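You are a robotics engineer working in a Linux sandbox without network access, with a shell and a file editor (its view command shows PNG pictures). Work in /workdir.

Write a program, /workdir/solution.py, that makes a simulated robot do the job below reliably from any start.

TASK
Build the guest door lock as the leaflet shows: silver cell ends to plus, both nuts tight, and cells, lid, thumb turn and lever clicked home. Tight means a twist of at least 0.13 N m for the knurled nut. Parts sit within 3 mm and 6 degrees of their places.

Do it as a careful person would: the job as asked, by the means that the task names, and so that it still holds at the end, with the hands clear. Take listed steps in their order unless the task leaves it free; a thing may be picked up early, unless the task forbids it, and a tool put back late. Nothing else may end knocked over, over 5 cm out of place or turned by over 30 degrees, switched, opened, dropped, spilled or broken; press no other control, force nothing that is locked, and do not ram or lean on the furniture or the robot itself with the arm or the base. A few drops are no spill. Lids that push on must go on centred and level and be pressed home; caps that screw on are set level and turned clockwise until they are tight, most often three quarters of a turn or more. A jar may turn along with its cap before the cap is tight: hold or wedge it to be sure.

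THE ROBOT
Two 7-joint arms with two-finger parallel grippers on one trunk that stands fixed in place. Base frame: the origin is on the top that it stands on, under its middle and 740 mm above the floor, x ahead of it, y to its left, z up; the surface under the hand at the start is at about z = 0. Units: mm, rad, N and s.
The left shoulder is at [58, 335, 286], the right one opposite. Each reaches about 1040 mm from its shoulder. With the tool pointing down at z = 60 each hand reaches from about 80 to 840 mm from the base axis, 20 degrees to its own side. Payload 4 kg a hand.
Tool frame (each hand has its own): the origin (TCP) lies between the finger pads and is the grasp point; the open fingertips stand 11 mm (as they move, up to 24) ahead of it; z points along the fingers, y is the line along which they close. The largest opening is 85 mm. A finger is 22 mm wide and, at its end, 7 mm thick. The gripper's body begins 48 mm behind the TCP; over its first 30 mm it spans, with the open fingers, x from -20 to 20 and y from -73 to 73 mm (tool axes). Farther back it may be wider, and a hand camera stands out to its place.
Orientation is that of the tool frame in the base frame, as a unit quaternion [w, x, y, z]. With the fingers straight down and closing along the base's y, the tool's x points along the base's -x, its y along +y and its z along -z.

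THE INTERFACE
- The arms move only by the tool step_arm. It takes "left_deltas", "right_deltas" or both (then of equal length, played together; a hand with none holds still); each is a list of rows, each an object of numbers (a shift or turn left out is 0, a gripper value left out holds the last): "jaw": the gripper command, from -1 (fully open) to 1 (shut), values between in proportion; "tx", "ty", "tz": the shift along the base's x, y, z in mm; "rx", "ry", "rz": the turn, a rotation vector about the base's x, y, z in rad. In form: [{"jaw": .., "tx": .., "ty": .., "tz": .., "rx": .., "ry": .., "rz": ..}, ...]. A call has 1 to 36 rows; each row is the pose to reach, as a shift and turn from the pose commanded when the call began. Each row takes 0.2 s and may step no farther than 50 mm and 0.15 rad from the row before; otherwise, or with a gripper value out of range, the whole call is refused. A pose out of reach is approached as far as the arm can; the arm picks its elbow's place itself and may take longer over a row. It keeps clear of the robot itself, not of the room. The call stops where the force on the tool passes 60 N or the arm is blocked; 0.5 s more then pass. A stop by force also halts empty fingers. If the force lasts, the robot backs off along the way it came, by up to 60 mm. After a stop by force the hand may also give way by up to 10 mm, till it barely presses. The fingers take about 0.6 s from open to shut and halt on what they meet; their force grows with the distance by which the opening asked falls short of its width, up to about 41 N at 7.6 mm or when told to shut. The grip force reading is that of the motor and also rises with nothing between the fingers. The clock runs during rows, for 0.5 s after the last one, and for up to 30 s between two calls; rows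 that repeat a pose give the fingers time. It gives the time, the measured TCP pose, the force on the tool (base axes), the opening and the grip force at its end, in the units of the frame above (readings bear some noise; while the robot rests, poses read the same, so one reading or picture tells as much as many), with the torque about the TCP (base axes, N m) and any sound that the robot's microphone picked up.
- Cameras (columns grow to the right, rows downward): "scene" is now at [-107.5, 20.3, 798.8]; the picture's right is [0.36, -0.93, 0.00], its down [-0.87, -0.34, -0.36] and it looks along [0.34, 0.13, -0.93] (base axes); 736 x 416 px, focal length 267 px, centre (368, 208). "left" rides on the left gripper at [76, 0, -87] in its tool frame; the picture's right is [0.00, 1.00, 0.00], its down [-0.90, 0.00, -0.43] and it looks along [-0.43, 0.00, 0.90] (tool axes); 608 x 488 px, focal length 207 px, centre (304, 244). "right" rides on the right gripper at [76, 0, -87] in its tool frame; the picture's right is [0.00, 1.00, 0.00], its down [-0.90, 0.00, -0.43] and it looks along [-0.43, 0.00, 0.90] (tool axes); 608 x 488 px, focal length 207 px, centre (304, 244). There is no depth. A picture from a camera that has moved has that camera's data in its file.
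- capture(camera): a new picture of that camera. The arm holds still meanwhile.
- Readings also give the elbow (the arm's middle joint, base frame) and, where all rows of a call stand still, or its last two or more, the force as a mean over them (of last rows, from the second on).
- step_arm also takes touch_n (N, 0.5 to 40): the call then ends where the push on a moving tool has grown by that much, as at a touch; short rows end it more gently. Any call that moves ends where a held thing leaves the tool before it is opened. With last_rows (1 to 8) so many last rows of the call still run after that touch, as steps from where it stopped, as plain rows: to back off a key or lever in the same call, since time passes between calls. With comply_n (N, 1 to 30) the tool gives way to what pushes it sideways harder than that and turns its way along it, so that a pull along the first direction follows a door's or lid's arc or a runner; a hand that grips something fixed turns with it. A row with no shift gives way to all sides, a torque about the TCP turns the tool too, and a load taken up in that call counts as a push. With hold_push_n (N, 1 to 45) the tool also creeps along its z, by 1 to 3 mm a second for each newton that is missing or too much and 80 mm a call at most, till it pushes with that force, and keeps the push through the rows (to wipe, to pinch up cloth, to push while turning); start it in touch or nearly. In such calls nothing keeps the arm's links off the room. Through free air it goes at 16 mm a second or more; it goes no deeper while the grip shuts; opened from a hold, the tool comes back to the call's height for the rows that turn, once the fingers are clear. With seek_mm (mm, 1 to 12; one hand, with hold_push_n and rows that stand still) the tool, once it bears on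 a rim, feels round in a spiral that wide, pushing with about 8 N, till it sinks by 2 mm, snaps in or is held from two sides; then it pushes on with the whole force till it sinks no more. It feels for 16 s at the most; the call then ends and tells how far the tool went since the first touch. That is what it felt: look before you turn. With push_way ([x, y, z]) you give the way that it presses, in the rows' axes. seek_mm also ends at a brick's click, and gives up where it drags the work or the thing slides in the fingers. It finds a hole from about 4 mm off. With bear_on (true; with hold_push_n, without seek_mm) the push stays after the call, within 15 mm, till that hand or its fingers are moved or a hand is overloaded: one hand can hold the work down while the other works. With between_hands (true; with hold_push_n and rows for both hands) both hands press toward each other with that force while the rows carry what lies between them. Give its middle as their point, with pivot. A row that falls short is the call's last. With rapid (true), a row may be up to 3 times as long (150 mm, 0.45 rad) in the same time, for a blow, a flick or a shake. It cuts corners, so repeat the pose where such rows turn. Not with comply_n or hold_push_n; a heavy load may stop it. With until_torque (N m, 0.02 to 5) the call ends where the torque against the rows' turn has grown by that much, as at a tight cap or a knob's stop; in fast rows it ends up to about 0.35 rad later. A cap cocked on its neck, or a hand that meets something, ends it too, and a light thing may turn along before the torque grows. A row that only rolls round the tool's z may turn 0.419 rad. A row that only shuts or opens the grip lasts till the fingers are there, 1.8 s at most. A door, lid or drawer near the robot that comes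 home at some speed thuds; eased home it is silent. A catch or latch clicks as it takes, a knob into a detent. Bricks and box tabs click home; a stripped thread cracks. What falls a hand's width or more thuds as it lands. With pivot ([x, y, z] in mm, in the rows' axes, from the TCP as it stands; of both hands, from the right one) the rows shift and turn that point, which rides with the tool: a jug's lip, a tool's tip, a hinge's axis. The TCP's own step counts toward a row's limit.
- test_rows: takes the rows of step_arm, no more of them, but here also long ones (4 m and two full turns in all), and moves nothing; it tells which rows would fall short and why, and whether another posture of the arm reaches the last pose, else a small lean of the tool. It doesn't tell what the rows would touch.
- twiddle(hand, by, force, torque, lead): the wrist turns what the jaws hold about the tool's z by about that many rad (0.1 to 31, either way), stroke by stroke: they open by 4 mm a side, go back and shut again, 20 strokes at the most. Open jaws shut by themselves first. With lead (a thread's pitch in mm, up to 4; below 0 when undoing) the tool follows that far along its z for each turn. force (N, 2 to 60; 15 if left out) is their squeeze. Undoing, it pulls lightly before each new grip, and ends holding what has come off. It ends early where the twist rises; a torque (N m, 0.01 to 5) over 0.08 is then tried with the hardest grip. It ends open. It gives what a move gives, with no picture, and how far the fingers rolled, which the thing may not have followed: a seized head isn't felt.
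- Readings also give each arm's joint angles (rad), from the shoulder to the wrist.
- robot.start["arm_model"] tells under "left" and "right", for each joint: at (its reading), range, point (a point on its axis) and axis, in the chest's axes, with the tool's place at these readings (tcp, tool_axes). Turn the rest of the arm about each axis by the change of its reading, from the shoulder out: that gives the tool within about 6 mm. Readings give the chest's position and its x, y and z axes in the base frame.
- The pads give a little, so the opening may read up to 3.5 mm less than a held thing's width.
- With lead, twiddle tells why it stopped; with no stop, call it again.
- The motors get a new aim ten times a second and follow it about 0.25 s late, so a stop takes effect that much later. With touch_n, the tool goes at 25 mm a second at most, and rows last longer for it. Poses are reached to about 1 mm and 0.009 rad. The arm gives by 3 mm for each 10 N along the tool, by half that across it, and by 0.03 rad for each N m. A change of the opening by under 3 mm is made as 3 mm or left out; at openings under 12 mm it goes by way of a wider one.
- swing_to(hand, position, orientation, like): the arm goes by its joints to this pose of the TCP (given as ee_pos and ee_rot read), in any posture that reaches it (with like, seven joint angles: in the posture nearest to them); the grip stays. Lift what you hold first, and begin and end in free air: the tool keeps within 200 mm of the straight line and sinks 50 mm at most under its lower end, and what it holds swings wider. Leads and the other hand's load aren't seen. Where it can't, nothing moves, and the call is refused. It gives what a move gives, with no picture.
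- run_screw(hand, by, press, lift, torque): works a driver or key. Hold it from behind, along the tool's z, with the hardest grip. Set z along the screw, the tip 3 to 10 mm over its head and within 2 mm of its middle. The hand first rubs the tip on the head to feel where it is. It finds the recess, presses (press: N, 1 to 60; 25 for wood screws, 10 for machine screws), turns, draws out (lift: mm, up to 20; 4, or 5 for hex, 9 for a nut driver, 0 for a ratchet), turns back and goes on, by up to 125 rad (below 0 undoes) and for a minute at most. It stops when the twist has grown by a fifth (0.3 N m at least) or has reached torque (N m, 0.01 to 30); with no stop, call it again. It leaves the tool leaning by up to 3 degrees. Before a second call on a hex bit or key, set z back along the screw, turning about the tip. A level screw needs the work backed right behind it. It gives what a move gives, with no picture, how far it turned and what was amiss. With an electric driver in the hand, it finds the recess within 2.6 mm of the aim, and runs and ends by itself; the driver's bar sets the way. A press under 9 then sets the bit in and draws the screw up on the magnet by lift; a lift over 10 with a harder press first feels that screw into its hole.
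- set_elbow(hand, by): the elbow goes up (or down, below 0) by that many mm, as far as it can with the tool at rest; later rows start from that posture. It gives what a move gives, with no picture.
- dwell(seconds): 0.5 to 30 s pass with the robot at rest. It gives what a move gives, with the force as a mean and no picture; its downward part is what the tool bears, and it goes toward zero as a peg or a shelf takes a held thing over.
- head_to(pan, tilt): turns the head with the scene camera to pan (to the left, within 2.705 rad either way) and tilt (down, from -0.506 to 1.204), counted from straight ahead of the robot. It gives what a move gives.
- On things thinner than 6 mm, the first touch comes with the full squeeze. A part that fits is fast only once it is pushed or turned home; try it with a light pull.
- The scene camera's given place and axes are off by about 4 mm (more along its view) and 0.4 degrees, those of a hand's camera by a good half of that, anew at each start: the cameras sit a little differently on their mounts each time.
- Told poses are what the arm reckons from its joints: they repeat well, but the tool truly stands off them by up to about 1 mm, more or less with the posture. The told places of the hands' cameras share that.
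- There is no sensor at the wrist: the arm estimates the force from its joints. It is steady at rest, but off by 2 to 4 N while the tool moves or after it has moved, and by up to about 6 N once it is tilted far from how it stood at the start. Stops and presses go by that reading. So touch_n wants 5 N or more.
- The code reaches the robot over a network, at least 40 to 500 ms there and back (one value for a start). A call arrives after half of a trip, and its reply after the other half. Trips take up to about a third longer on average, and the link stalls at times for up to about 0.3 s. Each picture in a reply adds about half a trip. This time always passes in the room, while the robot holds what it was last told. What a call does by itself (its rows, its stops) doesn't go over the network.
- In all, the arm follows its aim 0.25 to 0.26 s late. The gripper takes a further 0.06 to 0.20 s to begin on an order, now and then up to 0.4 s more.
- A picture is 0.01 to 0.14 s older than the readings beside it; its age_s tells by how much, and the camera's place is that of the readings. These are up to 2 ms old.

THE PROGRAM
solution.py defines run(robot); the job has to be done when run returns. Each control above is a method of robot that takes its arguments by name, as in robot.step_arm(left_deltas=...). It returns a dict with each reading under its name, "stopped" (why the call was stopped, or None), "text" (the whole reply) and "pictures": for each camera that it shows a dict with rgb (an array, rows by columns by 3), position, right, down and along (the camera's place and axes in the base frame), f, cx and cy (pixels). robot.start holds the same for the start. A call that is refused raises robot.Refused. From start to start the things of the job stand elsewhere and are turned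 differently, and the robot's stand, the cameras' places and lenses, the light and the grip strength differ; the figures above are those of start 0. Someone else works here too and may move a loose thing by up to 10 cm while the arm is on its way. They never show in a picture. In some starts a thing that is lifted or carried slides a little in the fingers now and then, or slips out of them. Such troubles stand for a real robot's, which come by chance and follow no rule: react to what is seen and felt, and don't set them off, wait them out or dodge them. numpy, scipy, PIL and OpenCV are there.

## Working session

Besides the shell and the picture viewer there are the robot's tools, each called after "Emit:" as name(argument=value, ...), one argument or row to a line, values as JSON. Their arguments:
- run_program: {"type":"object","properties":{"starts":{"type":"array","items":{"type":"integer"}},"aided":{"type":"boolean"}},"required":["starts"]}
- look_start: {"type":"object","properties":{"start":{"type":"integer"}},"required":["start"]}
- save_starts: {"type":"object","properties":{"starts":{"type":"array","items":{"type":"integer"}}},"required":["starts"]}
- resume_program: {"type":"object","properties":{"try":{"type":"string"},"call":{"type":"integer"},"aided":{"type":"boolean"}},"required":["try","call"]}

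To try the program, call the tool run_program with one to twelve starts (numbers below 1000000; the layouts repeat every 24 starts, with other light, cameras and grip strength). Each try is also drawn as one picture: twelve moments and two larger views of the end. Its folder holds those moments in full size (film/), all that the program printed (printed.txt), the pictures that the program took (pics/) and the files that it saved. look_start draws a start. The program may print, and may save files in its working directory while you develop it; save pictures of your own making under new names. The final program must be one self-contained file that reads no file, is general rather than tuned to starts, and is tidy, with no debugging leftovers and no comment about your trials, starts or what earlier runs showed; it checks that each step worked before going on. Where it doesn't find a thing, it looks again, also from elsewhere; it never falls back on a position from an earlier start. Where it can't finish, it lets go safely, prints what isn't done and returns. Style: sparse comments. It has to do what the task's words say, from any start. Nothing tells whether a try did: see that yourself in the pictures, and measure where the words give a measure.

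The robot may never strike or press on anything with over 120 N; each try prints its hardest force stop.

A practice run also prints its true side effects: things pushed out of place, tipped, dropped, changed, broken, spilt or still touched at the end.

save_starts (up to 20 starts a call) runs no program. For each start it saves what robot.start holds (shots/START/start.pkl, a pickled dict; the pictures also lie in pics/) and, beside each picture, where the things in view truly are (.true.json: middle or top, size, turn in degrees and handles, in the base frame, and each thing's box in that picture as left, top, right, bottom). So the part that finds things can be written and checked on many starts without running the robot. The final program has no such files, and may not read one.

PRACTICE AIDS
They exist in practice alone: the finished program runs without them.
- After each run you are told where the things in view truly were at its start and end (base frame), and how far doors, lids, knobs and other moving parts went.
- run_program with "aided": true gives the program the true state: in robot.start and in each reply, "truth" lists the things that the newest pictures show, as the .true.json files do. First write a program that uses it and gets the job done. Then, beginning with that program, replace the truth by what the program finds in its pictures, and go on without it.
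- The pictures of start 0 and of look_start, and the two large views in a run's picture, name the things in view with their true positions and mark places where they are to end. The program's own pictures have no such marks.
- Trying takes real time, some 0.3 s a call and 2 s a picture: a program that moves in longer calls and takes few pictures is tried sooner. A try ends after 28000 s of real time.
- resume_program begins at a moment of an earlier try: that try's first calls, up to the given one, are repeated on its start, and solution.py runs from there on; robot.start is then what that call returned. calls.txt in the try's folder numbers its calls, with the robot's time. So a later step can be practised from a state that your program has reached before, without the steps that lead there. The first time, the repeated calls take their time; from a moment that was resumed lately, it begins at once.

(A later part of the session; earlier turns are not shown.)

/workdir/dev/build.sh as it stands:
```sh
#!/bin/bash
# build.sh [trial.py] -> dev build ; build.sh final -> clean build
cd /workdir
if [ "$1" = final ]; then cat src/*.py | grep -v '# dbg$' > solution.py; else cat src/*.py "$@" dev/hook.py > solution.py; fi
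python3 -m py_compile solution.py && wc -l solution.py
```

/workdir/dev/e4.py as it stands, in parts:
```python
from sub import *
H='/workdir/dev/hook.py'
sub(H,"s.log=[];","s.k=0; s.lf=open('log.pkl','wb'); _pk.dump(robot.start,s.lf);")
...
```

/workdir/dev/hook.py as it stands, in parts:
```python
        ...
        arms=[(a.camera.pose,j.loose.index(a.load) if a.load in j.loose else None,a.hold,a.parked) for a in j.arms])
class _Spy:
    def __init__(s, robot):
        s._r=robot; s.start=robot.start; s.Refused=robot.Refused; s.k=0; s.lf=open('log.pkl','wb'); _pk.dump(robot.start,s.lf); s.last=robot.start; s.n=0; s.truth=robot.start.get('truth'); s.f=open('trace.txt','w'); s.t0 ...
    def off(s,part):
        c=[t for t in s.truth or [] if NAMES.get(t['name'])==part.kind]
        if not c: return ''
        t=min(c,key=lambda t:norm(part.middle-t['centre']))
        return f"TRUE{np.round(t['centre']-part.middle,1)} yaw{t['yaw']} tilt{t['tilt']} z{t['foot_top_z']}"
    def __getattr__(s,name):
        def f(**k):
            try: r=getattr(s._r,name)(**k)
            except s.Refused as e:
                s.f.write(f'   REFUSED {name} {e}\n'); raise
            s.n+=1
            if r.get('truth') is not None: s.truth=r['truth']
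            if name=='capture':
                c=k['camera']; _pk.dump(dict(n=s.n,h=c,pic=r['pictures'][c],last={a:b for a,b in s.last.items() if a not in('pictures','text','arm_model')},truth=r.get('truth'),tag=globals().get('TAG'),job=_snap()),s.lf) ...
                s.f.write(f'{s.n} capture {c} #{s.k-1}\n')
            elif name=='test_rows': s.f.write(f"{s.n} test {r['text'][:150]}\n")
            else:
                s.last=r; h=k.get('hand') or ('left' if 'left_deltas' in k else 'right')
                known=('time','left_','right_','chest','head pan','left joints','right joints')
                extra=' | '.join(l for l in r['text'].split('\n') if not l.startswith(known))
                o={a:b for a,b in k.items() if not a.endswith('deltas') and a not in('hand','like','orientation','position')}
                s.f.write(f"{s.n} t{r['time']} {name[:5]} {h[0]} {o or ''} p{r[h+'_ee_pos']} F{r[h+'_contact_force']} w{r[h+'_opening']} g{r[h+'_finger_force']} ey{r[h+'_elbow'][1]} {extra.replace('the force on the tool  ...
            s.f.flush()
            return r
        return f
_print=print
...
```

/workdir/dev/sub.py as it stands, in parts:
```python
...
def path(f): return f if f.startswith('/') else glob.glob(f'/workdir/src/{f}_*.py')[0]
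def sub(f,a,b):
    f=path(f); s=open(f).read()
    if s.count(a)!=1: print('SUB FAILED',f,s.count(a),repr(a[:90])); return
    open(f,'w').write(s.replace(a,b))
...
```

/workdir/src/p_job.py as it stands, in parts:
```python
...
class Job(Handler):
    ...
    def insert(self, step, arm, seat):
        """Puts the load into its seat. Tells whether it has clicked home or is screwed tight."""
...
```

```bash
cd /workdir; cat src/p_job.py
```

```text
# ---------------------------------------------------------------- the job

# Where a part goes in the door's frame; how far over that it is clear of the lock, and how far when it has gone in.
Step = namedtuple('Step', 'kind seat clear entered')
HOLDER_X, CELL_DROP = 90.1, 6.4
STEPS = [
    Step('cassette', shift(SPINDLE_X, 0, PLATE), 8, 2.4),
    Step('board', shift(-20.4, 0, 68), 9, 2.4),
    Step('spindle', shift(SPINDLE_X, 0, 44), 38, 6),
    Step('tailpiece', shift(TAILPIECE_X, 0, 44), 24, 6),
    Step('holder', shift(HOLDER_X, 0, PLATE), 8, 2.2),
    *[Step('cell', shift(HOLDER_X + 2.5 + x, y, PLATE + 3.8), 15, CELL_DROP + 1.2)
      for x in (-27.2, 27.2) for y in (11, -11)],
    Step('cover', shift(-63.1, 0, TOP), 58, 3),
    *[Step('nut', shift(x, 0, COVER_TOP), 13, 7) for x in STUD_XS],
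    Step('lid', shift(92, 0, TOP), 31, 3),
    Step('thumb turn', shift(TAILPIECE_X, 0, COVER_TOP), 18, 6),
    Step('lever', shift(SPINDLE_X, 0, COVER_TOP), 32, 8),
]
CLICKING = ('cell', 'lid', 'thumb turn', 'lever')
POCKETED = ('cassette', 'board', 'holder', 'cover')
ATTEMPTS = 14
NUT_TORQUE, NUT_GRIP = 0.2, 27.0
RINGS = [apply(turn(z=2 * pi * k / count), radius * X) for radius, count in ((1.3, 6), (2.6, 9)) for k in range(count)]


class Handler(Lookout):
    """Takes parts up, passes them on and lays them down."""

    def take(self, part, way):
        """Tells whether it has the part. It leaves it if a last picture shows that things lie otherwise."""
        arm, part.pose = way.arm, way.part
        self.go_over(arm, way.tool)
        above = raised(way.tool, max(part.skin[:, 2].max() + 30, 80) - tips(way.tool, 85)[2, 3])
        while above[2, 3] < TRAVEL_Z - 20 and self.crowding(above, 85) > 1:
            above = raised(above, 20)
        unstopped(arm.move(above, opening=85, rest=2))
        if not self.confirm(part, arm.look()):
            return False
        tool = part.pose @ way.grip.tool
        if self.crowding(tool, way.opening, part) == np.inf:
            return False
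        unstopped(arm.move(raised(tool, above[2, 3] - tool[2, 3]), opening=way.opening, rest=3))
        arm.move(tool, step=5, touch_n=9)
        if arm.tool[2, 3] - tool[2, 3] > 1.5:
            arm.move(tool, step=3, touch_n=9)
        trace('  at', untwist(inv(tool) @ arm.tool))  # dbg
        if arm.tool[2, 3] - tool[2, 3] > 2.5:
            raise Lost(part, 'the fingers met something')
        self.grasp(part, way)
        return True

    def grasp(self, part, way):
        arm, grip = way.arm, way.grip
        arm.set_jaws(0)
        if not max(2, grip.width - 4.5) < arm.opening < grip.width + 2.5:
            trace('  width', arm.opening, grip.width)  # dbg
            arm.set_jaws(way.opening)
            raise Lost(part, 'the fingers missed it')
        off = untwist(inv(arm.tool) @ part.pose @ grip.tool) * [1, 0, 1, 0, 1, 0]
        arm.load, arm.hold = part, twist(off) @ inv(grip.tool)

    def check_hold(self, arm, view):
        """Finds where the load sits between the fingers. Tells how far that is from where it was taken to be."""
        part, hand = arm.load, view.hand.pose
        part.pose, frame = hand @ arm.hold, tips(hand, arm.opening) @ shift(z=-5)
        frame = frame @ turn(y=np.arctan2(-frame[2, 0], -frame[2, 2]))
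        sideways = 6 * (part.kind in (*POCKETED, 'lid', 'lever'))
        support = refit(part, [view], self.things(part), frame, (0.9, 0.4, 0.6), (0.01, 0.006, 0.01),
                        (sideways, 0, 10, 0, 0.08, 0), np.linspace(-0.48, 0.48, 7))
        change = untwist(inv(frame) @ part.pose @ inv(hand @ arm.hold) @ frame)
        trace('  in hand', change * [1, 1, 1, 57, 57, 57], part.dbg, SPY.off(part))  # dbg
        if support < 0.25:
            raise Trouble('it does not sit in the fingers as it should')
        arm.hold = inv(hand) @ part.pose
        return norm(change * [1, 1, 1, 30, 30, 0])

    def hand_over(self, part, first, air, second):
        giver, taker = first.arm, second.arm
        self.carry(giver, air @ inv(giver.hold))
        self.check_hold(giver, giver.look())
        second = second._replace(opening=min(85, second.grip.width + 20))
        back = part.pose @ second.grip.tool @ shift(z=-70)
        taker.swing(back, taker.joints_for(back))
        unstopped(taker.move(back @ shift(z=30), opening=second.opening, rest=3))
        view = taker.look()
        sweep(part, [view], [], view.pose @ shift(*apply(inv(view.pose), part.middle)), (7, 7, 0, 0, 0, 0.08))
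        fit([part], [view], [], [play(part, shift(*part.middle), 2.0, 0.03)])
        trace('  seen by taker', edge_support(part, [view], []), untwist(inv(air) @ part.pose), SPY.off(part))  # dbg
        tool = part.pose @ second.grip.tool
        try:
            unstopped(taker.move(tool @ shift(z=-35), step=10))
            taker.move(tool, step=4, touch_n=9)
            if norm((taker.tool - tool)[:3, 3]) > 4:
                raise Trouble('the other hand did not get to it')
            self.grasp(part, second)
        except Trouble:
            taker.move(back, step=10)
            raise
        giver.load = None
        giver.set_jaws(min(85, first.grip.width + 20))
        unstopped(giver.move(giver.tool @ shift(z=-90), step=20))

    def lay_down(self, way, rest):
        """Lets go of the load on the bench. Tells whether it surely lies as planned."""
        arm, part, tool = way.arm, way.arm.load, way.part @ inv(way.arm.hold)
        self.carry(arm, raised(tool, 25))
        arm.move(tool, step=3, touch_n=7)
        arm.let_go(way.opening)
        part.pose = rest
        return angle_between(way.part, rest) < 0.15

    def put_aside(self, arm):
        """Sets the load down on a free spot."""
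        part = arm.load
        arm.move(raised(arm.tool, 60), step=5, touch_n=20)
        places = lay_downs(self, part, [(0, arm, Grip(inv(arm.hold), arm.opening + 1, 0))])
        if not places:
            raise NoWay('there is no place to put it down')
        self.lay_down(*min(places, key=lambda place: place[0] + norm(place[1].joints - arm.joints))[1:])
        return part


class Job(Handler):
    def plan(self, step):
        """The next part, and the best of three ways with it: straight to its seat, to a better spot, or from hand to hand."""
        grips, cell, plans = GRIPS[step.kind], step.kind == 'cell', []
        seat = raised(self.door.pose @ step.seat, CELL_DROP * cell)
        for part in self.hunt(step.kind):
            source = Station(self, part, part.pose, (14, 7))
            target = Station(self, part, seat, (4 if cell else 5,), 0.1 if part.kind == 'nut' else 0.9)
            cost, ways = min(best_ways(self.arms, grips, source, target), default=(np.inf, None))
            plans.append((cost - 4 * (part.middle[2] > TOP), 'direct', ways, source, target))
        for *_, source, target in plans[:] if min(plan[0] for plan in plans) > 7 else []:
            if source.part.shape.radius > 24:
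                cost, ways = plan_handover(self.arms, grips, source, target)
                plans.append((cost + 3, 'handover', ways, source, target))
            cost, ways = plan_detour(self, grips, source, target, min(plan[0] for plan in plans) - 2)
            plans.append((cost + 2, 'detour', ways, source, target))
        cost, how, ways, source, _ = min(plans, key=lambda plan: (plan[2] is None, plan[0]))
        if ways is None:
            self.bad_tools.clear()
            raise Lost(source.part, 'there is no way to take it')
        trace('plan', step.kind, how, ways[0].arm.side, '%.1f' % cost, 'lean %.2f %.2f' % (lean(ways[0].tool), lean(ways[-1].tool)), ways[0].opening, ways[0].tool[:3, 3], ways[-1].tool[:3, 3], SPY.off(source.part))  # dbg
        return source.part, how, ways

    @contextlib.contextmanager
    def trying(self, way):
        """A way that leads to trouble is not chosen again, unless the part merely got lost."""
        try:
            yield
        except Trouble as trouble:
            if not isinstance(trouble, Lost) or 'fingers' in str(trouble):
                self.bad_tools.append((way.arm, way.tool))
            raise

    def attempt(self, step):
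        """Tells whether the part is now fitted."""
        part, how, ways = self.plan(step)
        first, last = ways[0], ways[-1]
        with self.trying(first):
            if not self.take(part, first):
                return False
        with self.trying(last):
            if how == 'detour':
                if not self.lay_down(last, ways[1]):
                    self.look_for(part)
                return False
            if how == 'handover':
                self.hand_over(part, *ways)
            arm, seat = last.arm, raised(last.part, -CELL_DROP * (part.kind == 'cell'))
            try:
                self.carry(arm, raised(seat, step.clear + 10) @ inv(arm.hold))
                fast = self.insert(step, arm, seat)
                arm.let_go(last.opening)
            except Lost:
                fast = False  # What slips out over its seat may well fall into it.
                if norm((part.pose - seat)[:2, 3]) > 30:
                    raise
            if not (fast or self.secure(part, arm, seat)):
                raise Lost(part, 'it does not sit right')
        part.pose = seat
        self.loose.remove(part)
        self.fitted.append(part)
        return True

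    def sight(self, arm):
        """A picture over the door. The hand's pose in it is put right by the door."""
        view = arm.look()
        fit([self.door], [view], self.things(self.door), [play(view.hand, view.hand.pose, 1.0, 0.002)])
        return view

    def line_up(self, step, arm, seat):
        """Brings the load just over its seat. Returns the tool's pose that seats it."""
        for _ in range(3):
            view = self.sight(arm)
            change = self.check_hold(arm, view)
            tool = arm.tool @ inv(view.hand.pose) @ seat @ inv(arm.hold)
            if self.crowding(raised(tool, step.entered + 1), arm.opening, arm.load) == np.inf:
                raise Trouble('it has slid too far in the fingers')
            if change < 3:
                break
            unstopped(arm.move(raised(tool, step.clear + 10), step=10, rest=2))
        past_cover = shift(*2 * (step.kind == 'lid') * self.door.pose[:3, 0])
        arm.reach(past_cover @ raised(tool, step.clear), 5)
        if step.kind == 'lid':
            arm.move(past_cover @ raised(tool, 16), raised(tool, 12), step=3, touch_n=8)
        return tool

    def insert(self, step, arm, seat):
        """Puts the load into its seat. Tells whether it has clicked home or is screwed tight."""
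        for _ in range(2):
            tool = self.line_up(step, arm, seat)
            arm.heard = ''
            height = self.feel_in(step, arm, tool)
            if height < step.entered + 1.2:
                if step.kind != 'nut':
                    return arm.clicked and height < 3
                if height > 2 and self.tighten(arm.load, arm, seat, height):
                    return True
            trace('  again')  # dbg
            arm.move(raised(arm.tool, tool[2, 3] + step.clear + 10 - arm.tool[2, 3]), step=5, touch_n=20, rest=2)
        raise Trouble('it does not go in')

    def feel_in(self, step, arm, tool):
        """Lowers the load, and feels round where it may bear on a rim. Tells how far over its seat it ends."""
        if step.kind == 'cell':
            arm.move(raised(tool, CELL_DROP), step=3, touch_n=7)
            trace('  cell', arm.tool[:3, 3] - tool[:3, 3])  # dbg
            return arm.tool[2, 3] - tool[2, 3]
        height = arm.lower(tool, 7)
        heights = [height]  # dbg
        if step.kind in POCKETED:
            arm.seek()
        height = arm.lower(tool, 12)
        for aside in RINGS:
            heights.append(height)  # dbg
            if height < step.entered:
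                break
            arm.move(raised(arm.tool, 3), shift(*aside) @ raised(tool, height + 3), step=3)
            height = arm.lower(tool, 10)
        trace('  heights', np.array(heights), (arm.tool - tool)[:2, 3], arm.read('contact_force'))  # dbg
        return height

    def tighten(self, nut, arm, seat, height):
        """Screws down a nut that sits that far over its seat. If it binds early or does not catch, it is taken off."""
        tool = flat(*seat[:3, 3] + (height + NUT_GRIP) * UP, yaw_of(arm.tool @ DOWN)) @ DOWN
        regrip = not arm.load or lean(arm.tool) > 0.04 or norm((tool - arm.tool)[:3, 3]) > 3.5
        arm.load = None
        if regrip:
            arm.set_jaws(30)
            unstopped(arm.move(raised(tool, arm.tool[2, 3] - tool[2, 3]), rest=2))
            arm.reach(tool, 6)
        stopped, turned = arm.screw(60, NUT_TORQUE)
        trace('  nut', regrip, stopped, turned)  # dbg
        if 'torque asked for' in stopped and turned / (2 * pi) * NUT_PITCH > height - 2.5:
            return True
        if arm.opening > 10:
            arm.screw(-60, 3 * NUT_TORQUE)
        if not 10 < arm.opening < 21:
            arm.let_go(30)
            raise Lost(nut, 'the nut did not go on')
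        arm.load, arm.hold = nut, inv(tool) @ raised(seat, height)
        return False

    def inspect(self, part, arm, seat, height):
        """Fits a part that was left that far over its seat to two pictures. Returns its twist from the seat."""
        clear = max(135, apply(seat, part.shape.high)[2] + 30)
        above = raised(arm.tool, clear - tips(arm.tool, 85)[2, 3])
        unstopped(arm.move(above, step=20))
        asides = [shift(*step * above[:3, axis] * [1, 1, 0]) @ above for axis, step in ((0, -70), (1, 60), (1, -60))]
        views = []
        for tool in above, min(asides, key=lambda tool: min(99, arm.posture(tool)[1]) // 1.5):
            unstopped(arm.move(tool, step=25, opening=85, rest=3))
            views.append(self.sight(arm))
        part.pose, centre = raised(seat, height), shift(*part.shape.middle)
        support = refit(part, views, self.things(part), shift(*part.middle), (2, 2, 0.5 if part.kind in PINS else 1.5),
                        0.04, (4, 4, 8, 0, 0, 0))
        off = untwist(inv(seat @ centre) @ part.pose @ centre)
        trace('  seated', off * [1, 1, 1, 57, 57, 57], 'support %.2f' % support, SPY.off(Thing(part.kind, seat)))  # dbg
        if support < 0.27:
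            raise Lost(part, 'it is not at its seat')
        return off * [1, 1, 1, part.kind != 'cell', 1, part.kind != 'nut']

    def poke(self, part, arm, seat):
        """Pushes a part home with the shut fingertips. Tells whether it clicked."""
        points = apply(arm.tool, gripper(0.0).skin)
        tip = points[points[:, 2] < points[:, 2].min() + 1].mean(0)
        tool = shift(*apply(seat, part.shape.high * UP) - tip) @ arm.tool
        unstopped(arm.move(raised(tool, arm.tool[2, 3] - tool[2, 3]), opening=0, rest=3))
        arm.reach(raised(tool, 14), 15)
        arm.heard = ''
        clicked = arm.click(tool)
        unstopped(arm.move(raised(arm.tool, 20), step=10))
        return clicked

    def secure(self, part, arm, seat):
        """Checks a part that was left at its seat, and clicks or screws it home where that is still to do."""
        off = self.inspect(part, arm, seat, {'cell': CELL_DROP, 'lever': 3, 'nut': 5}.get(part.kind, 0))
        if part.kind not in (*CLICKING, 'nut'):
            return norm(off[:2]) < 2.8 and off[2] < 2.6 and norm(off[3:]) < radians(5.5)
        if norm(off[:2]) > 3.5 or norm(off[3:]) > 0.15:
            return False
        if part.kind in CLICKING:
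            return self.poke(part, arm, seat)
        if self.tighten(part, arm, seat, np.clip(off[2], 0, 5.5)):
            arm.let_go(30)
        return not arm.load

    def do(self, step):
        self.bad_tools.clear()
        lost = None
        for _ in range(ATTEMPTS):
            try:
                self.recover(lost)
                lost = None
                if self.attempt(step):
                    return
            except Trouble as trouble:
                print(f'{step.kind}: {trouble}')
                lost = getattr(trouble, 'part', lost)
        raise Trouble(f'the {step.kind} could not be fitted')

    def recover(self, lost):
        """Empties the hands, and looks for what is lost."""
        for arm in self.arms:
            if arm.load:
                lost = self.put_aside(arm)
        if lost:
            self.look_for(lost)

    def stand_clear(self):
        for arm in sorted(self.arms, key=lambda arm: arm.parked):
            for _ in range(3):
                with contextlib.suppress(Trouble):
                    if arm.load:
                        self.put_aside(arm)
                    arm.park()


def run(robot):
    job = Job(robot)
    globals()['JOB'] = job  # dbg
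    try:
        job.survey()
        for step in STEPS:
            globals()['TAG'] = step.kind  # dbg
            job.do(step)
        print('The lock is built.')
    except Trouble as trouble:
        print(f'Stopped: {trouble}. Not fitted:', ', '.join(step.kind for step in STEPS[len(job.fitted):]))
    finally:
        job.stand_clear()
```

```bash
cd /workdir; cat dev/sub.py; cat dev/us.sh dev/tv.sh; cat dev/st.py; cat dev/det.py; cat dev/lib.py; cat dev/p; ls runs | tail -30; df -h . | tail -1
```

```text
import glob
def path(f): return f if f.startswith('/') else glob.glob(f'/workdir/src/{f}_*.py')[0]
def sub(f,a,b):
    f=path(f); s=open(f).read()
    if s.count(a)!=1: print('SUB FAILED',f,s.count(a),repr(a[:90])); return
    open(f,'w').write(s.replace(a,b))
def put(f,first,nxt,text):
    """replace from first up to (not including) nxt"""
    f=path(f); s=open(f).read()
    try: a=s.index(first); b=s.index(nxt,a+5) if nxt else len(s)
    except ValueError: print('PUT FAILED',f,first,nxt); return
    open(f,'w').write(s[:a]+text+s[b:])
#!/bin/bash
# us.sh RUN kind [N]: the story after the upset of that kind
grep '^##' /workdir/runs/$1/trace.txt | grep -v "joints\|  at \[" | awk -v k="UPSET $2" 'index($0,k){f=1} f' | head -${3:-30} | sed 's/^## //; s/  */ /g' | cut -c1-${W:-175}
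#!/bin/bash
# tv.sh run 'pattern' nlines [all]
f=/workdir/runs/$1/trace.txt; n=$(grep -n -E "$2" $f | sed -n "${5:-1}p" | cut -d: -f1)
if [ "$4" = all ]; then tail -n +$n $f; else tail -n +$n $f | grep -E "^##|capture|REFUSED|heard|left the|blocked" ; fi | head -$3 | sed -e 's/  */ /g' -e 's/\[ /[/g' -e 's/^## //' -e 's/stops so far[^|]*//' -e 's/ (left hand)//; s/ (right hand)//' -e 's/stopped in row/row/' -e 's/^[0-9]* capture//' | cut -c1-${W:-190}
import sys,re,glob,numpy as np,collections
np.set_printoptions(precision=1,suppress=True,linewidth=200)
D=collections.defaultdict(list)
num=lambda s:[float(x) for x in re.findall(r'-?\d+\.?\d*(?:e-?\d+)?',s)]
for f in sorted(sum([glob.glob(f'/workdir/runs/{a}_start*/trace.txt') for a in sys.argv[1].split(',')],[])):
    s=f.split('start')[1].split('/')[0]; k=None
    for l in open(f):
        if not l.startswith('##'): continue
        l=l[2:].strip()
        if l.startswith('plan'): k=l.split()[1]
        for key in ('confirm','in hand','heights','seated','click','nut ','cell ','at '):
            if l.startswith(key): D[key,k].append((s,l[len(key):]))
for (key,k),L in sorted(D.items(),key=lambda x:x[0][0]):
    if key.strip() not in sys.argv[2].split(','): continue
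    if key=='heights': print(key,k,' '.join('%s'%np.array(num(l.split(']')[0])) for s,l in L)); continue
    if key=='click': print(key,k,collections.Counter(l.split()[0]+l.split('[')[1] for s,l in L),np.percentile([num(l)[1] for s,l in L],[0,25,50,75,100])); continue
    if key=='nut ': print(key,[l for s,l in L]); continue
    A=[num(l.split('TRUE')[0])[:8 if key=='in hand' else 4 if key=='confirm' else 7]+(num(l.split('TRUE')[1])[:3] if 'TRUE' in l else [0,0,0]) for s,l in L]; A=np.array(A)
    np.set_printoptions(precision=2 if key=='confirm' else 1)
    print(key,k,len(A),'med',np.median(A,0),'mad',1.5*np.median(abs(A-np.median(A,0)),0), 'minq %.2f'%A[:,{'in hand':6,'confirm':0,'seated':6}.get(key,0)].min())
from lib import *
import io,contextlib,os
DOORS={0:(295,50),1:(295,-50),2:(295,-350),3:(295,-50),4:(245,0),5:(245,-200),6:(295,-250),7:(245,-100),8:(245,-300),9:(295,-150),10:(295,-350),11:(295,-250)}
exec(open('/workdir/dev/aid.py').read().split('def _find_door')[0])
def load(run):
    f=open(f'/workdir/runs/{run}/log.pkl','rb'); D=pickle.load(f)
    if 'log' in D: return D
    D=dict(start=D,log=[])
    with contextlib.suppress(EOFError):
        while 1: D['log'].append(pickle.load(f))
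    return D
def views_of(b,L):
    V=[]
    for l in L:
        a=[a for a in b.arms if a.side==l['h']]; b.reading=l['last']
        v=View(l['pic'],b,a[0] if a else None); v.truth=l['truth']; v.tag=l['tag']; V.append(v)
    return V
def surveyed(run):
    D=load(run); b=Job(SimpleNamespace(start=D['start'])); s=int(run.split('start')[1])%24
    L=D['log'][:1]+[l for l in D['log'][:18] if l['h']!='scene'][:16]; V=views_of(b,L); b.scene=V[0]; V=V[1:]
    c=f'/workdir/runs/{run}/cal.pkl'
    if os.path.exists(c):
        d,cams,hands=pickle.load(open(c,'rb')); b.door=Thing('door',d)
        for a,p in zip(b.arms,cams): a.camera.pose=p
        for v,p in zip(V,hands): v.hand.pose=p
    else:
        b.door=Thing('door',deg(*DOORS[s],-90)); b.calibrate(V)
        pickle.dump((b.door.pose,[a.camera.pose for a in b.arms],[v.hand.pose for v in V]),open(c,'wb'))
    seen=[]
    for l in L[::-1]:
        for t in l['truth'] or []:
            if not any(u['name']==t['name'] and (t['name'] not in('lock cell','knurled nut') or norm(np.subtract(u['centre'],t['centre']))<10) for u in seen): seen.append(t)
    b.truth=seen
    return b,V
def true_things(run,b,V):
    c=f'/workdir/runs/{run}/true.pkl'
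    if os.path.exists(c): return sum([[Thing('rest',p)] if k=='cell rest' else [Thing('rest',p@turn(z=pi/2)),Thing('prop',p@turn(z=pi/2)@STANDS['prop'][1])] if k=='lever rest' else [Thing(k,p)] for k,p in pickle.load(open(c,'rb'))],[])
    T=[th for th in (from_truth(t,V) for t in b.truth if t['name']!='leaflet') if th]
    for t in T:
        if t.kind=='lever rest': t.pose=t.pose@turn(z=0)
        vs=sorted(V,key=lambda v:norm(v.pose[:3,3]-t.middle))[:5]
        k=.15 if t.kind=='lever' else .002
        fit([t],vs,T+[b.door],[play(t,shift(*t.middle),(1,1,.3 if k<.1 else 3),(k,k,.02))])
    pickle.dump([(t.kind,t.pose) for t in T],open(c,'wb')); return T
PAL=np.array([[200,230,255],[160,40,20],[230,140,60],[230,220,0],[0,200,0],[0,60,255],[255,0,0],[120,120,120],[-40,-40,-40],[-80,-80,-80],[100,100,100]],float)
def lookim(C): return cv2.resize(np.uint8((C.looks@PAL).clip(0,255).reshape(*C.size[::-1],3)),tuple(C.view.size),interpolation=0)
def crop(view,im,X,r,out=240):
    uv,z=view.project(X); k=out/(2*r*view.f/z)
    return cv2.warpAffine(im,np.array([[k,0,out/2-k*uv[0]],[0,k,out/2-k*uv[1]]]),(out,out),flags=cv2.INTER_LINEAR)
def peek(s,kinds,n=3,found=False):
    run=f'016_start{s}' if s<48 else f'017_start{s}'; b,V=surveyed(run); T=true_things(run,b,V); C=b.canvases(V); R=[]
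    F=[Thing(k,p) for k,p in pickle.load(open(f'/tmp/found_{s}.pkl','rb'))]
    for kind in kinds:
        kind,i=(kind,0) if isinstance(kind,str) else kind
        t=[u for u in T if u.kind==kind][i]; row=[]; r=t.shape.radius*1.3+20
        for c in best_of(t,C)[:n]: row+=[overlay(c.view,[u for u in F if u.kind==kind] if found else [],F,t.middle,r,240),crop(c.view,lookim(c),t.middle,r)]
        R.append(row)
    return R
def run_of(s): return s if '_' in str(s) else f'016_start{s}' if int(s)<48 else f'017_start{s}'
ALLS=[*range(24,36),48,49,50,51,52,53,54,56,57,58,59]

_D={}
def state(run,k):
    """job as it was at capture #k, the view, and all views"""
    if run not in _D: _D[run]=load(run)
    D=_D[run]; l=D['log'][k]; j=l['job']; b=Job(SimpleNamespace(start=D['start'])); b.door=Thing('door',j['door'])
    b.fitted,b.loose,b.missing=([Thing(*t) for t in j[n]] for n in('fitted','loose','missing')); b.clutter=j['clutter'].astype(float); b.fixtures=j['fixtures']
    for a,(c,ld,h,p) in zip(b.arms,j['arms']): a.camera.pose,a.load,a.hold,a.parked=c,None if ld is None else b.loose[ld],h,p
    b.get=lambda *ks:views_of(b,[D['log'][i] for i in ks])
    return b,b.get(k)[0]
def truths(v,kind): return [(t['centre'],t['yaw'],t['tilt'],t['foot_top_z']) for t in v.truth or [] if NAMES.get(t['name'])==kind]
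import glob, sys, pickle, json
sys.path.insert(0,'/workdir/dev')
for _f in sorted(glob.glob('/workdir/src/*.py')):
    exec(compile(open(_f).read(),_f,'exec'))
from show import mont, save
trace=print
SPY=SimpleNamespace(off=lambda p:'')
Lookout.log=[]
np.set_printoptions(precision=2,suppress=True,linewidth=170)
def quat(q,p):
    T=np.eye(4); T[:3,:3]=Rotation.from_quat([*q[1:],q[0]]).as_matrix(); T[:3,3]=p; return T
class FakeArm:
    def __init__(s): s.camera=SimpleNamespace(pose=MOUNT.copy()); s.opening=85.1
    mount=property(lambda s:s.camera.pose,lambda s,v:setattr(s.camera,'pose',v))
def overlay(view,things,others=None,X=None,r=None,out=500,gamma=1):
    if X is None: X=things[0].middle; r=r or things[0].shape.radius*1.15
    uv,z=view.project(X); k=out/(2*r*view.f/z)
    M=np.array([[k,0,out/2-k*uv[0]],[0,k,out/2-k*uv[1]]])
    im=cv2.warpAffine((255*(view.rgb/255)**gamma).astype('u1'),M,(out,out),flags=cv2.INTER_CUBIC)
    for t in things:
        o=Outline(t,view,others if others is not None else things)
        if not len(o.points): continue
        p=view.project(apply(t.pose,o.points))[0]@M[:,:2].T+M[:,2]
        for q,w in zip(p,o.weight): cv2.circle(im,(int(q[0]*8),int(q[1]*8)),7,(255,0,255) if w>.3 else (0,255,255),-1,cv2.LINE_AA,3)
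    return im
def metrology(thing,views,others=[],free=True,cam=False,fingers=0,sig=1.0,lock=(),reaches=(5,4,3,2,2,1.5,1.5,1.5,1.5),vs=(.3,.001),pose_sig=(50,50,1e-3,1e-5,1e-5,1)):
    """fit pose, solids' spans, camera mount and small per-view offsets"""
    sh=thing.shape; n=len(sh.solids); lo0,hi0=sh.lo.copy(),sh.hi.copy(); arm=views[0].arm
    base=[v.hand.pose.copy() for v in views]; pose0=thing.pose.copy()
    N=12+6*n+6*len(views)
    for it,reach in enumerate(reaches):
        sh=thing.shape; H=np.zeros((N,N)); g=np.zeros(N); rs=[]
        for vi,v in enumerate(views):
            o=Outline(thing,v,others)
            if len(o.points)<3: continue
            X,off,cl,gain=o.measure(reach); w=o.weight*cl*robust(off,reach)/.3**2
            J=np.zeros((len(X),N)); J[:,:6]=jacobian(thing.pose,X,gain); J[:,6:12]=-jacobian(v.pose,X,gain)
            J[:,12+6*n+6*vi:18+6*n+6*vi]=-jacobian(v.hand.pose,X,gain)
            u=(o.points-sh.lo[o.solid])/(sh.hi-sh.lo)[o.solid]; gl=gain@thing.pose[:3,:3]
            for k in range(3):
                J[np.arange(len(X)),12+6*o.solid+k]=gl[:,k]*(1-u[:,k]); J[np.arange(len(X)),15+6*o.solid+k]=gl[:,k]*u[:,k]
            H+=J.T@(J*w[:,None]); g+=J.T@(w*off); rs.append(np.sqrt((w*off**2).sum()/w.sum()))
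        s=sig if free and it>=2 else 1e-4
        S=np.r_[pose_sig,np.array([3,3,3,.006,.006,.006])*(1 if cam else 1e-5),np.full(6*n,s),np.tile(np.repeat(vs,3),len(views))]
        for i,k in lock: S[12+6*i+k]=1e-4
        x=np.r_[untwist(inv(pose0)@thing.pose),untwist(inv(MOUNT)@arm.mount)*cam,np.c_[sh.lo-lo0,sh.hi-hi0].ravel(),np.ravel([untwist(inv(b)@v.hand.pose) for b,v in zip(base,views)])]
        H+=np.diag(1/S**2); g-=x/S**2
        def tie(d):
            r=np.zeros(N)
            for k,c in d.items(): r[k]=c
            H[:]+=np.outer(r,r)*1e6
        for i,so in enumerate(sh.solids):
            b=12+6*i
            for k in range(3):
                if so.hi[k]-so.lo[k]<.1: tie({b+k:1,b+3+k:-1})
            if so.axis is not None:
                u,v=(so.axis+1)%3,(so.axis+2)%3; tie({b+u:1,b+3+u:-1,b+v:-1,b+3+v:1})
        zs=[(12+6*i+2+3*e,(lo0,hi0)[e][i,2]) for i in range(n) for e in (0,1)]
        for (a,za),(b,zb) in itertools.combinations(zs,2):
            if abs(za-zb)<1e-6: tie({a:1,b:-1})
        if fingers:
            for v in views:
                o=Outline(v.hand,v,[]); X,off,cl,gain=o.measure(reach); w=o.weight*cl*robust(off,reach)/.3**2*fingers
                J=-jacobian(v.pose,X,gain); H[6:12,6:12]+=J.T@(J*w[:,None]); g[6:12]+=J.T@(w*off)
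        d=np.linalg.solve(H,g)
        thing.pose=thing.pose@twist(d[:6]); arm.mount=arm.mount@twist(d[6:12])
        thing.shape=Shape([so._replace(lo=so.lo+d[12+6*i:15+6*i],hi=so.hi+d[15+6*i:18+6*i]) for i,so in enumerate(sh.solids)],sh.spacing)
        for vi,v in enumerate(views): v.hand.pose=v.hand.pose@twist(d[12+6*n+6*vi:18+6*n+6*vi])
    print(thing.kind,'pose',thing.pose[:3,3],np.degrees(rotvec(thing.pose)),'rms',np.array(rs))
    if cam: print('mount',untwist(inv(MOUNT)@arm.mount)*[1,1,1,1e3,1e3,1e3])
    if free:
        for so in thing.shape.solids:
            if so.trust: print('  %-6s'%so.stuff,'c',(so.lo+so.hi)[:2]/2,'half',(so.hi-so.lo)[:2]/2,'z',np.r_[so.lo[2],so.hi[2]])
    return np.array([untwist(inv(b)@v.hand.pose)*[1,1,1,1e3,1e3,1e3] for b,v in zip(base,views)])
def load5():
    L=pickle.load(open('/workdir/runs/005_start0/log.pkl','rb')); arms={'left':FakeArm(),'right':FakeArm()}; V=[]
    for l in L:
        a=arms[l['h']]; a.tool=quat(l['rot'],l['pos']); V.append(View(l['pic'],a))
    return V,arms
from show import grid
def orth(v,T,z,w,h,k,gamma=1):
    X,Y=np.meshgrid((np.arange(int(w*k))+.5)/k-w/2,h/2-(np.arange(int(h*k))+.5)/k)
    uv=v.project(apply(T,np.stack([X,Y,X*0+z],-1)))[0].astype('f4')
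    return grid((255*(cv2.remap(v.rgb,uv[...,0],uv[...,1],cv2.INTER_CUBIC).clip(0,255)/255)**gamma).astype('u1'),w,h,k,5 if w<90 else 10)
def deg(x,y,a,z=0): return flat(x,y,z,radians(a))
def stack(rows):
    rows=[np.hstack([cv2.copyMakeBorder(i,0,max(j.shape[0] for j in r)-i.shape[0],0,4,0) for i in r]) for r in rows]
    w=max(r.shape[1] for r in rows); return np.vstack([cv2.copyMakeBorder(r,0,4,0,w-r.shape[1],0) for r in rows])
def load(run):
    D=pickle.load(open(f'/workdir/runs/{run}/log.pkl','rb')); arms={'left':FakeArm(),'right':FakeArm()}; V=[]
    for l in D['log']:
        h=l['h']; a=arms.get(h)
        if a: a.tool=quat(l['last'][h+'_ee_rot'],l['last'][h+'_ee_pos']); a.opening=l['last'][h+'_opening']; a.side=h
        v=View(l['pic'],a); v.tag=l['tag']; v.truth=l['truth']; v.h=h; v.n=l['n']; V.append(v)
    return V,arms,D
def u8(v): return v.rgb.clip(0,255).astype('u1')
#!/bin/bash
# run a snippet from stdin with lib loaded
cd /workdir/dev; { echo "from lib import *"; cat; } > /workdir/dev/_snip$$.py; python3 _snip$$.py; rm _snip$$.py
020_start78
020_start79
020_start80
020_start81
020_start82
020_start83
021_start168
021_start169
021_start170
021_start171
021_start172
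021_start173
021_start174
021_start175
021_start176
021_start177
021_start178
021_start179
022_start192
022_start193
022_start194
022_start195
022_start196
022_start197
022_start198
022_start199
022_start200
022_start201
022_start202
022_start203
/dev/vda        252G  9.9G   72G  13% /
```

```bash
cd /workdir; python3 - <<'EOF'
import sys; sys.path.insert(0,'dev')
from sub import *
sub('/workdir/dev/hook.py',"""        def f(**k):
            try:""","""        def f(**k):
            if _tm.time()-s.t0>globals().get('CAP',2700): _print('CAP reached'); raise _Cap()
            try:""")
sub('/workdir/dev/hook.py',"class _Spy:","class _Cap(BaseException): pass\nclass _Spy:")
sub('/workdir/dev/hook.py',"""(SPY)
    finally:""","""(SPY)
    except _Cap: pass
    finally:""")
EOF
dev/build.sh
```

```text
2068 solution.py
```

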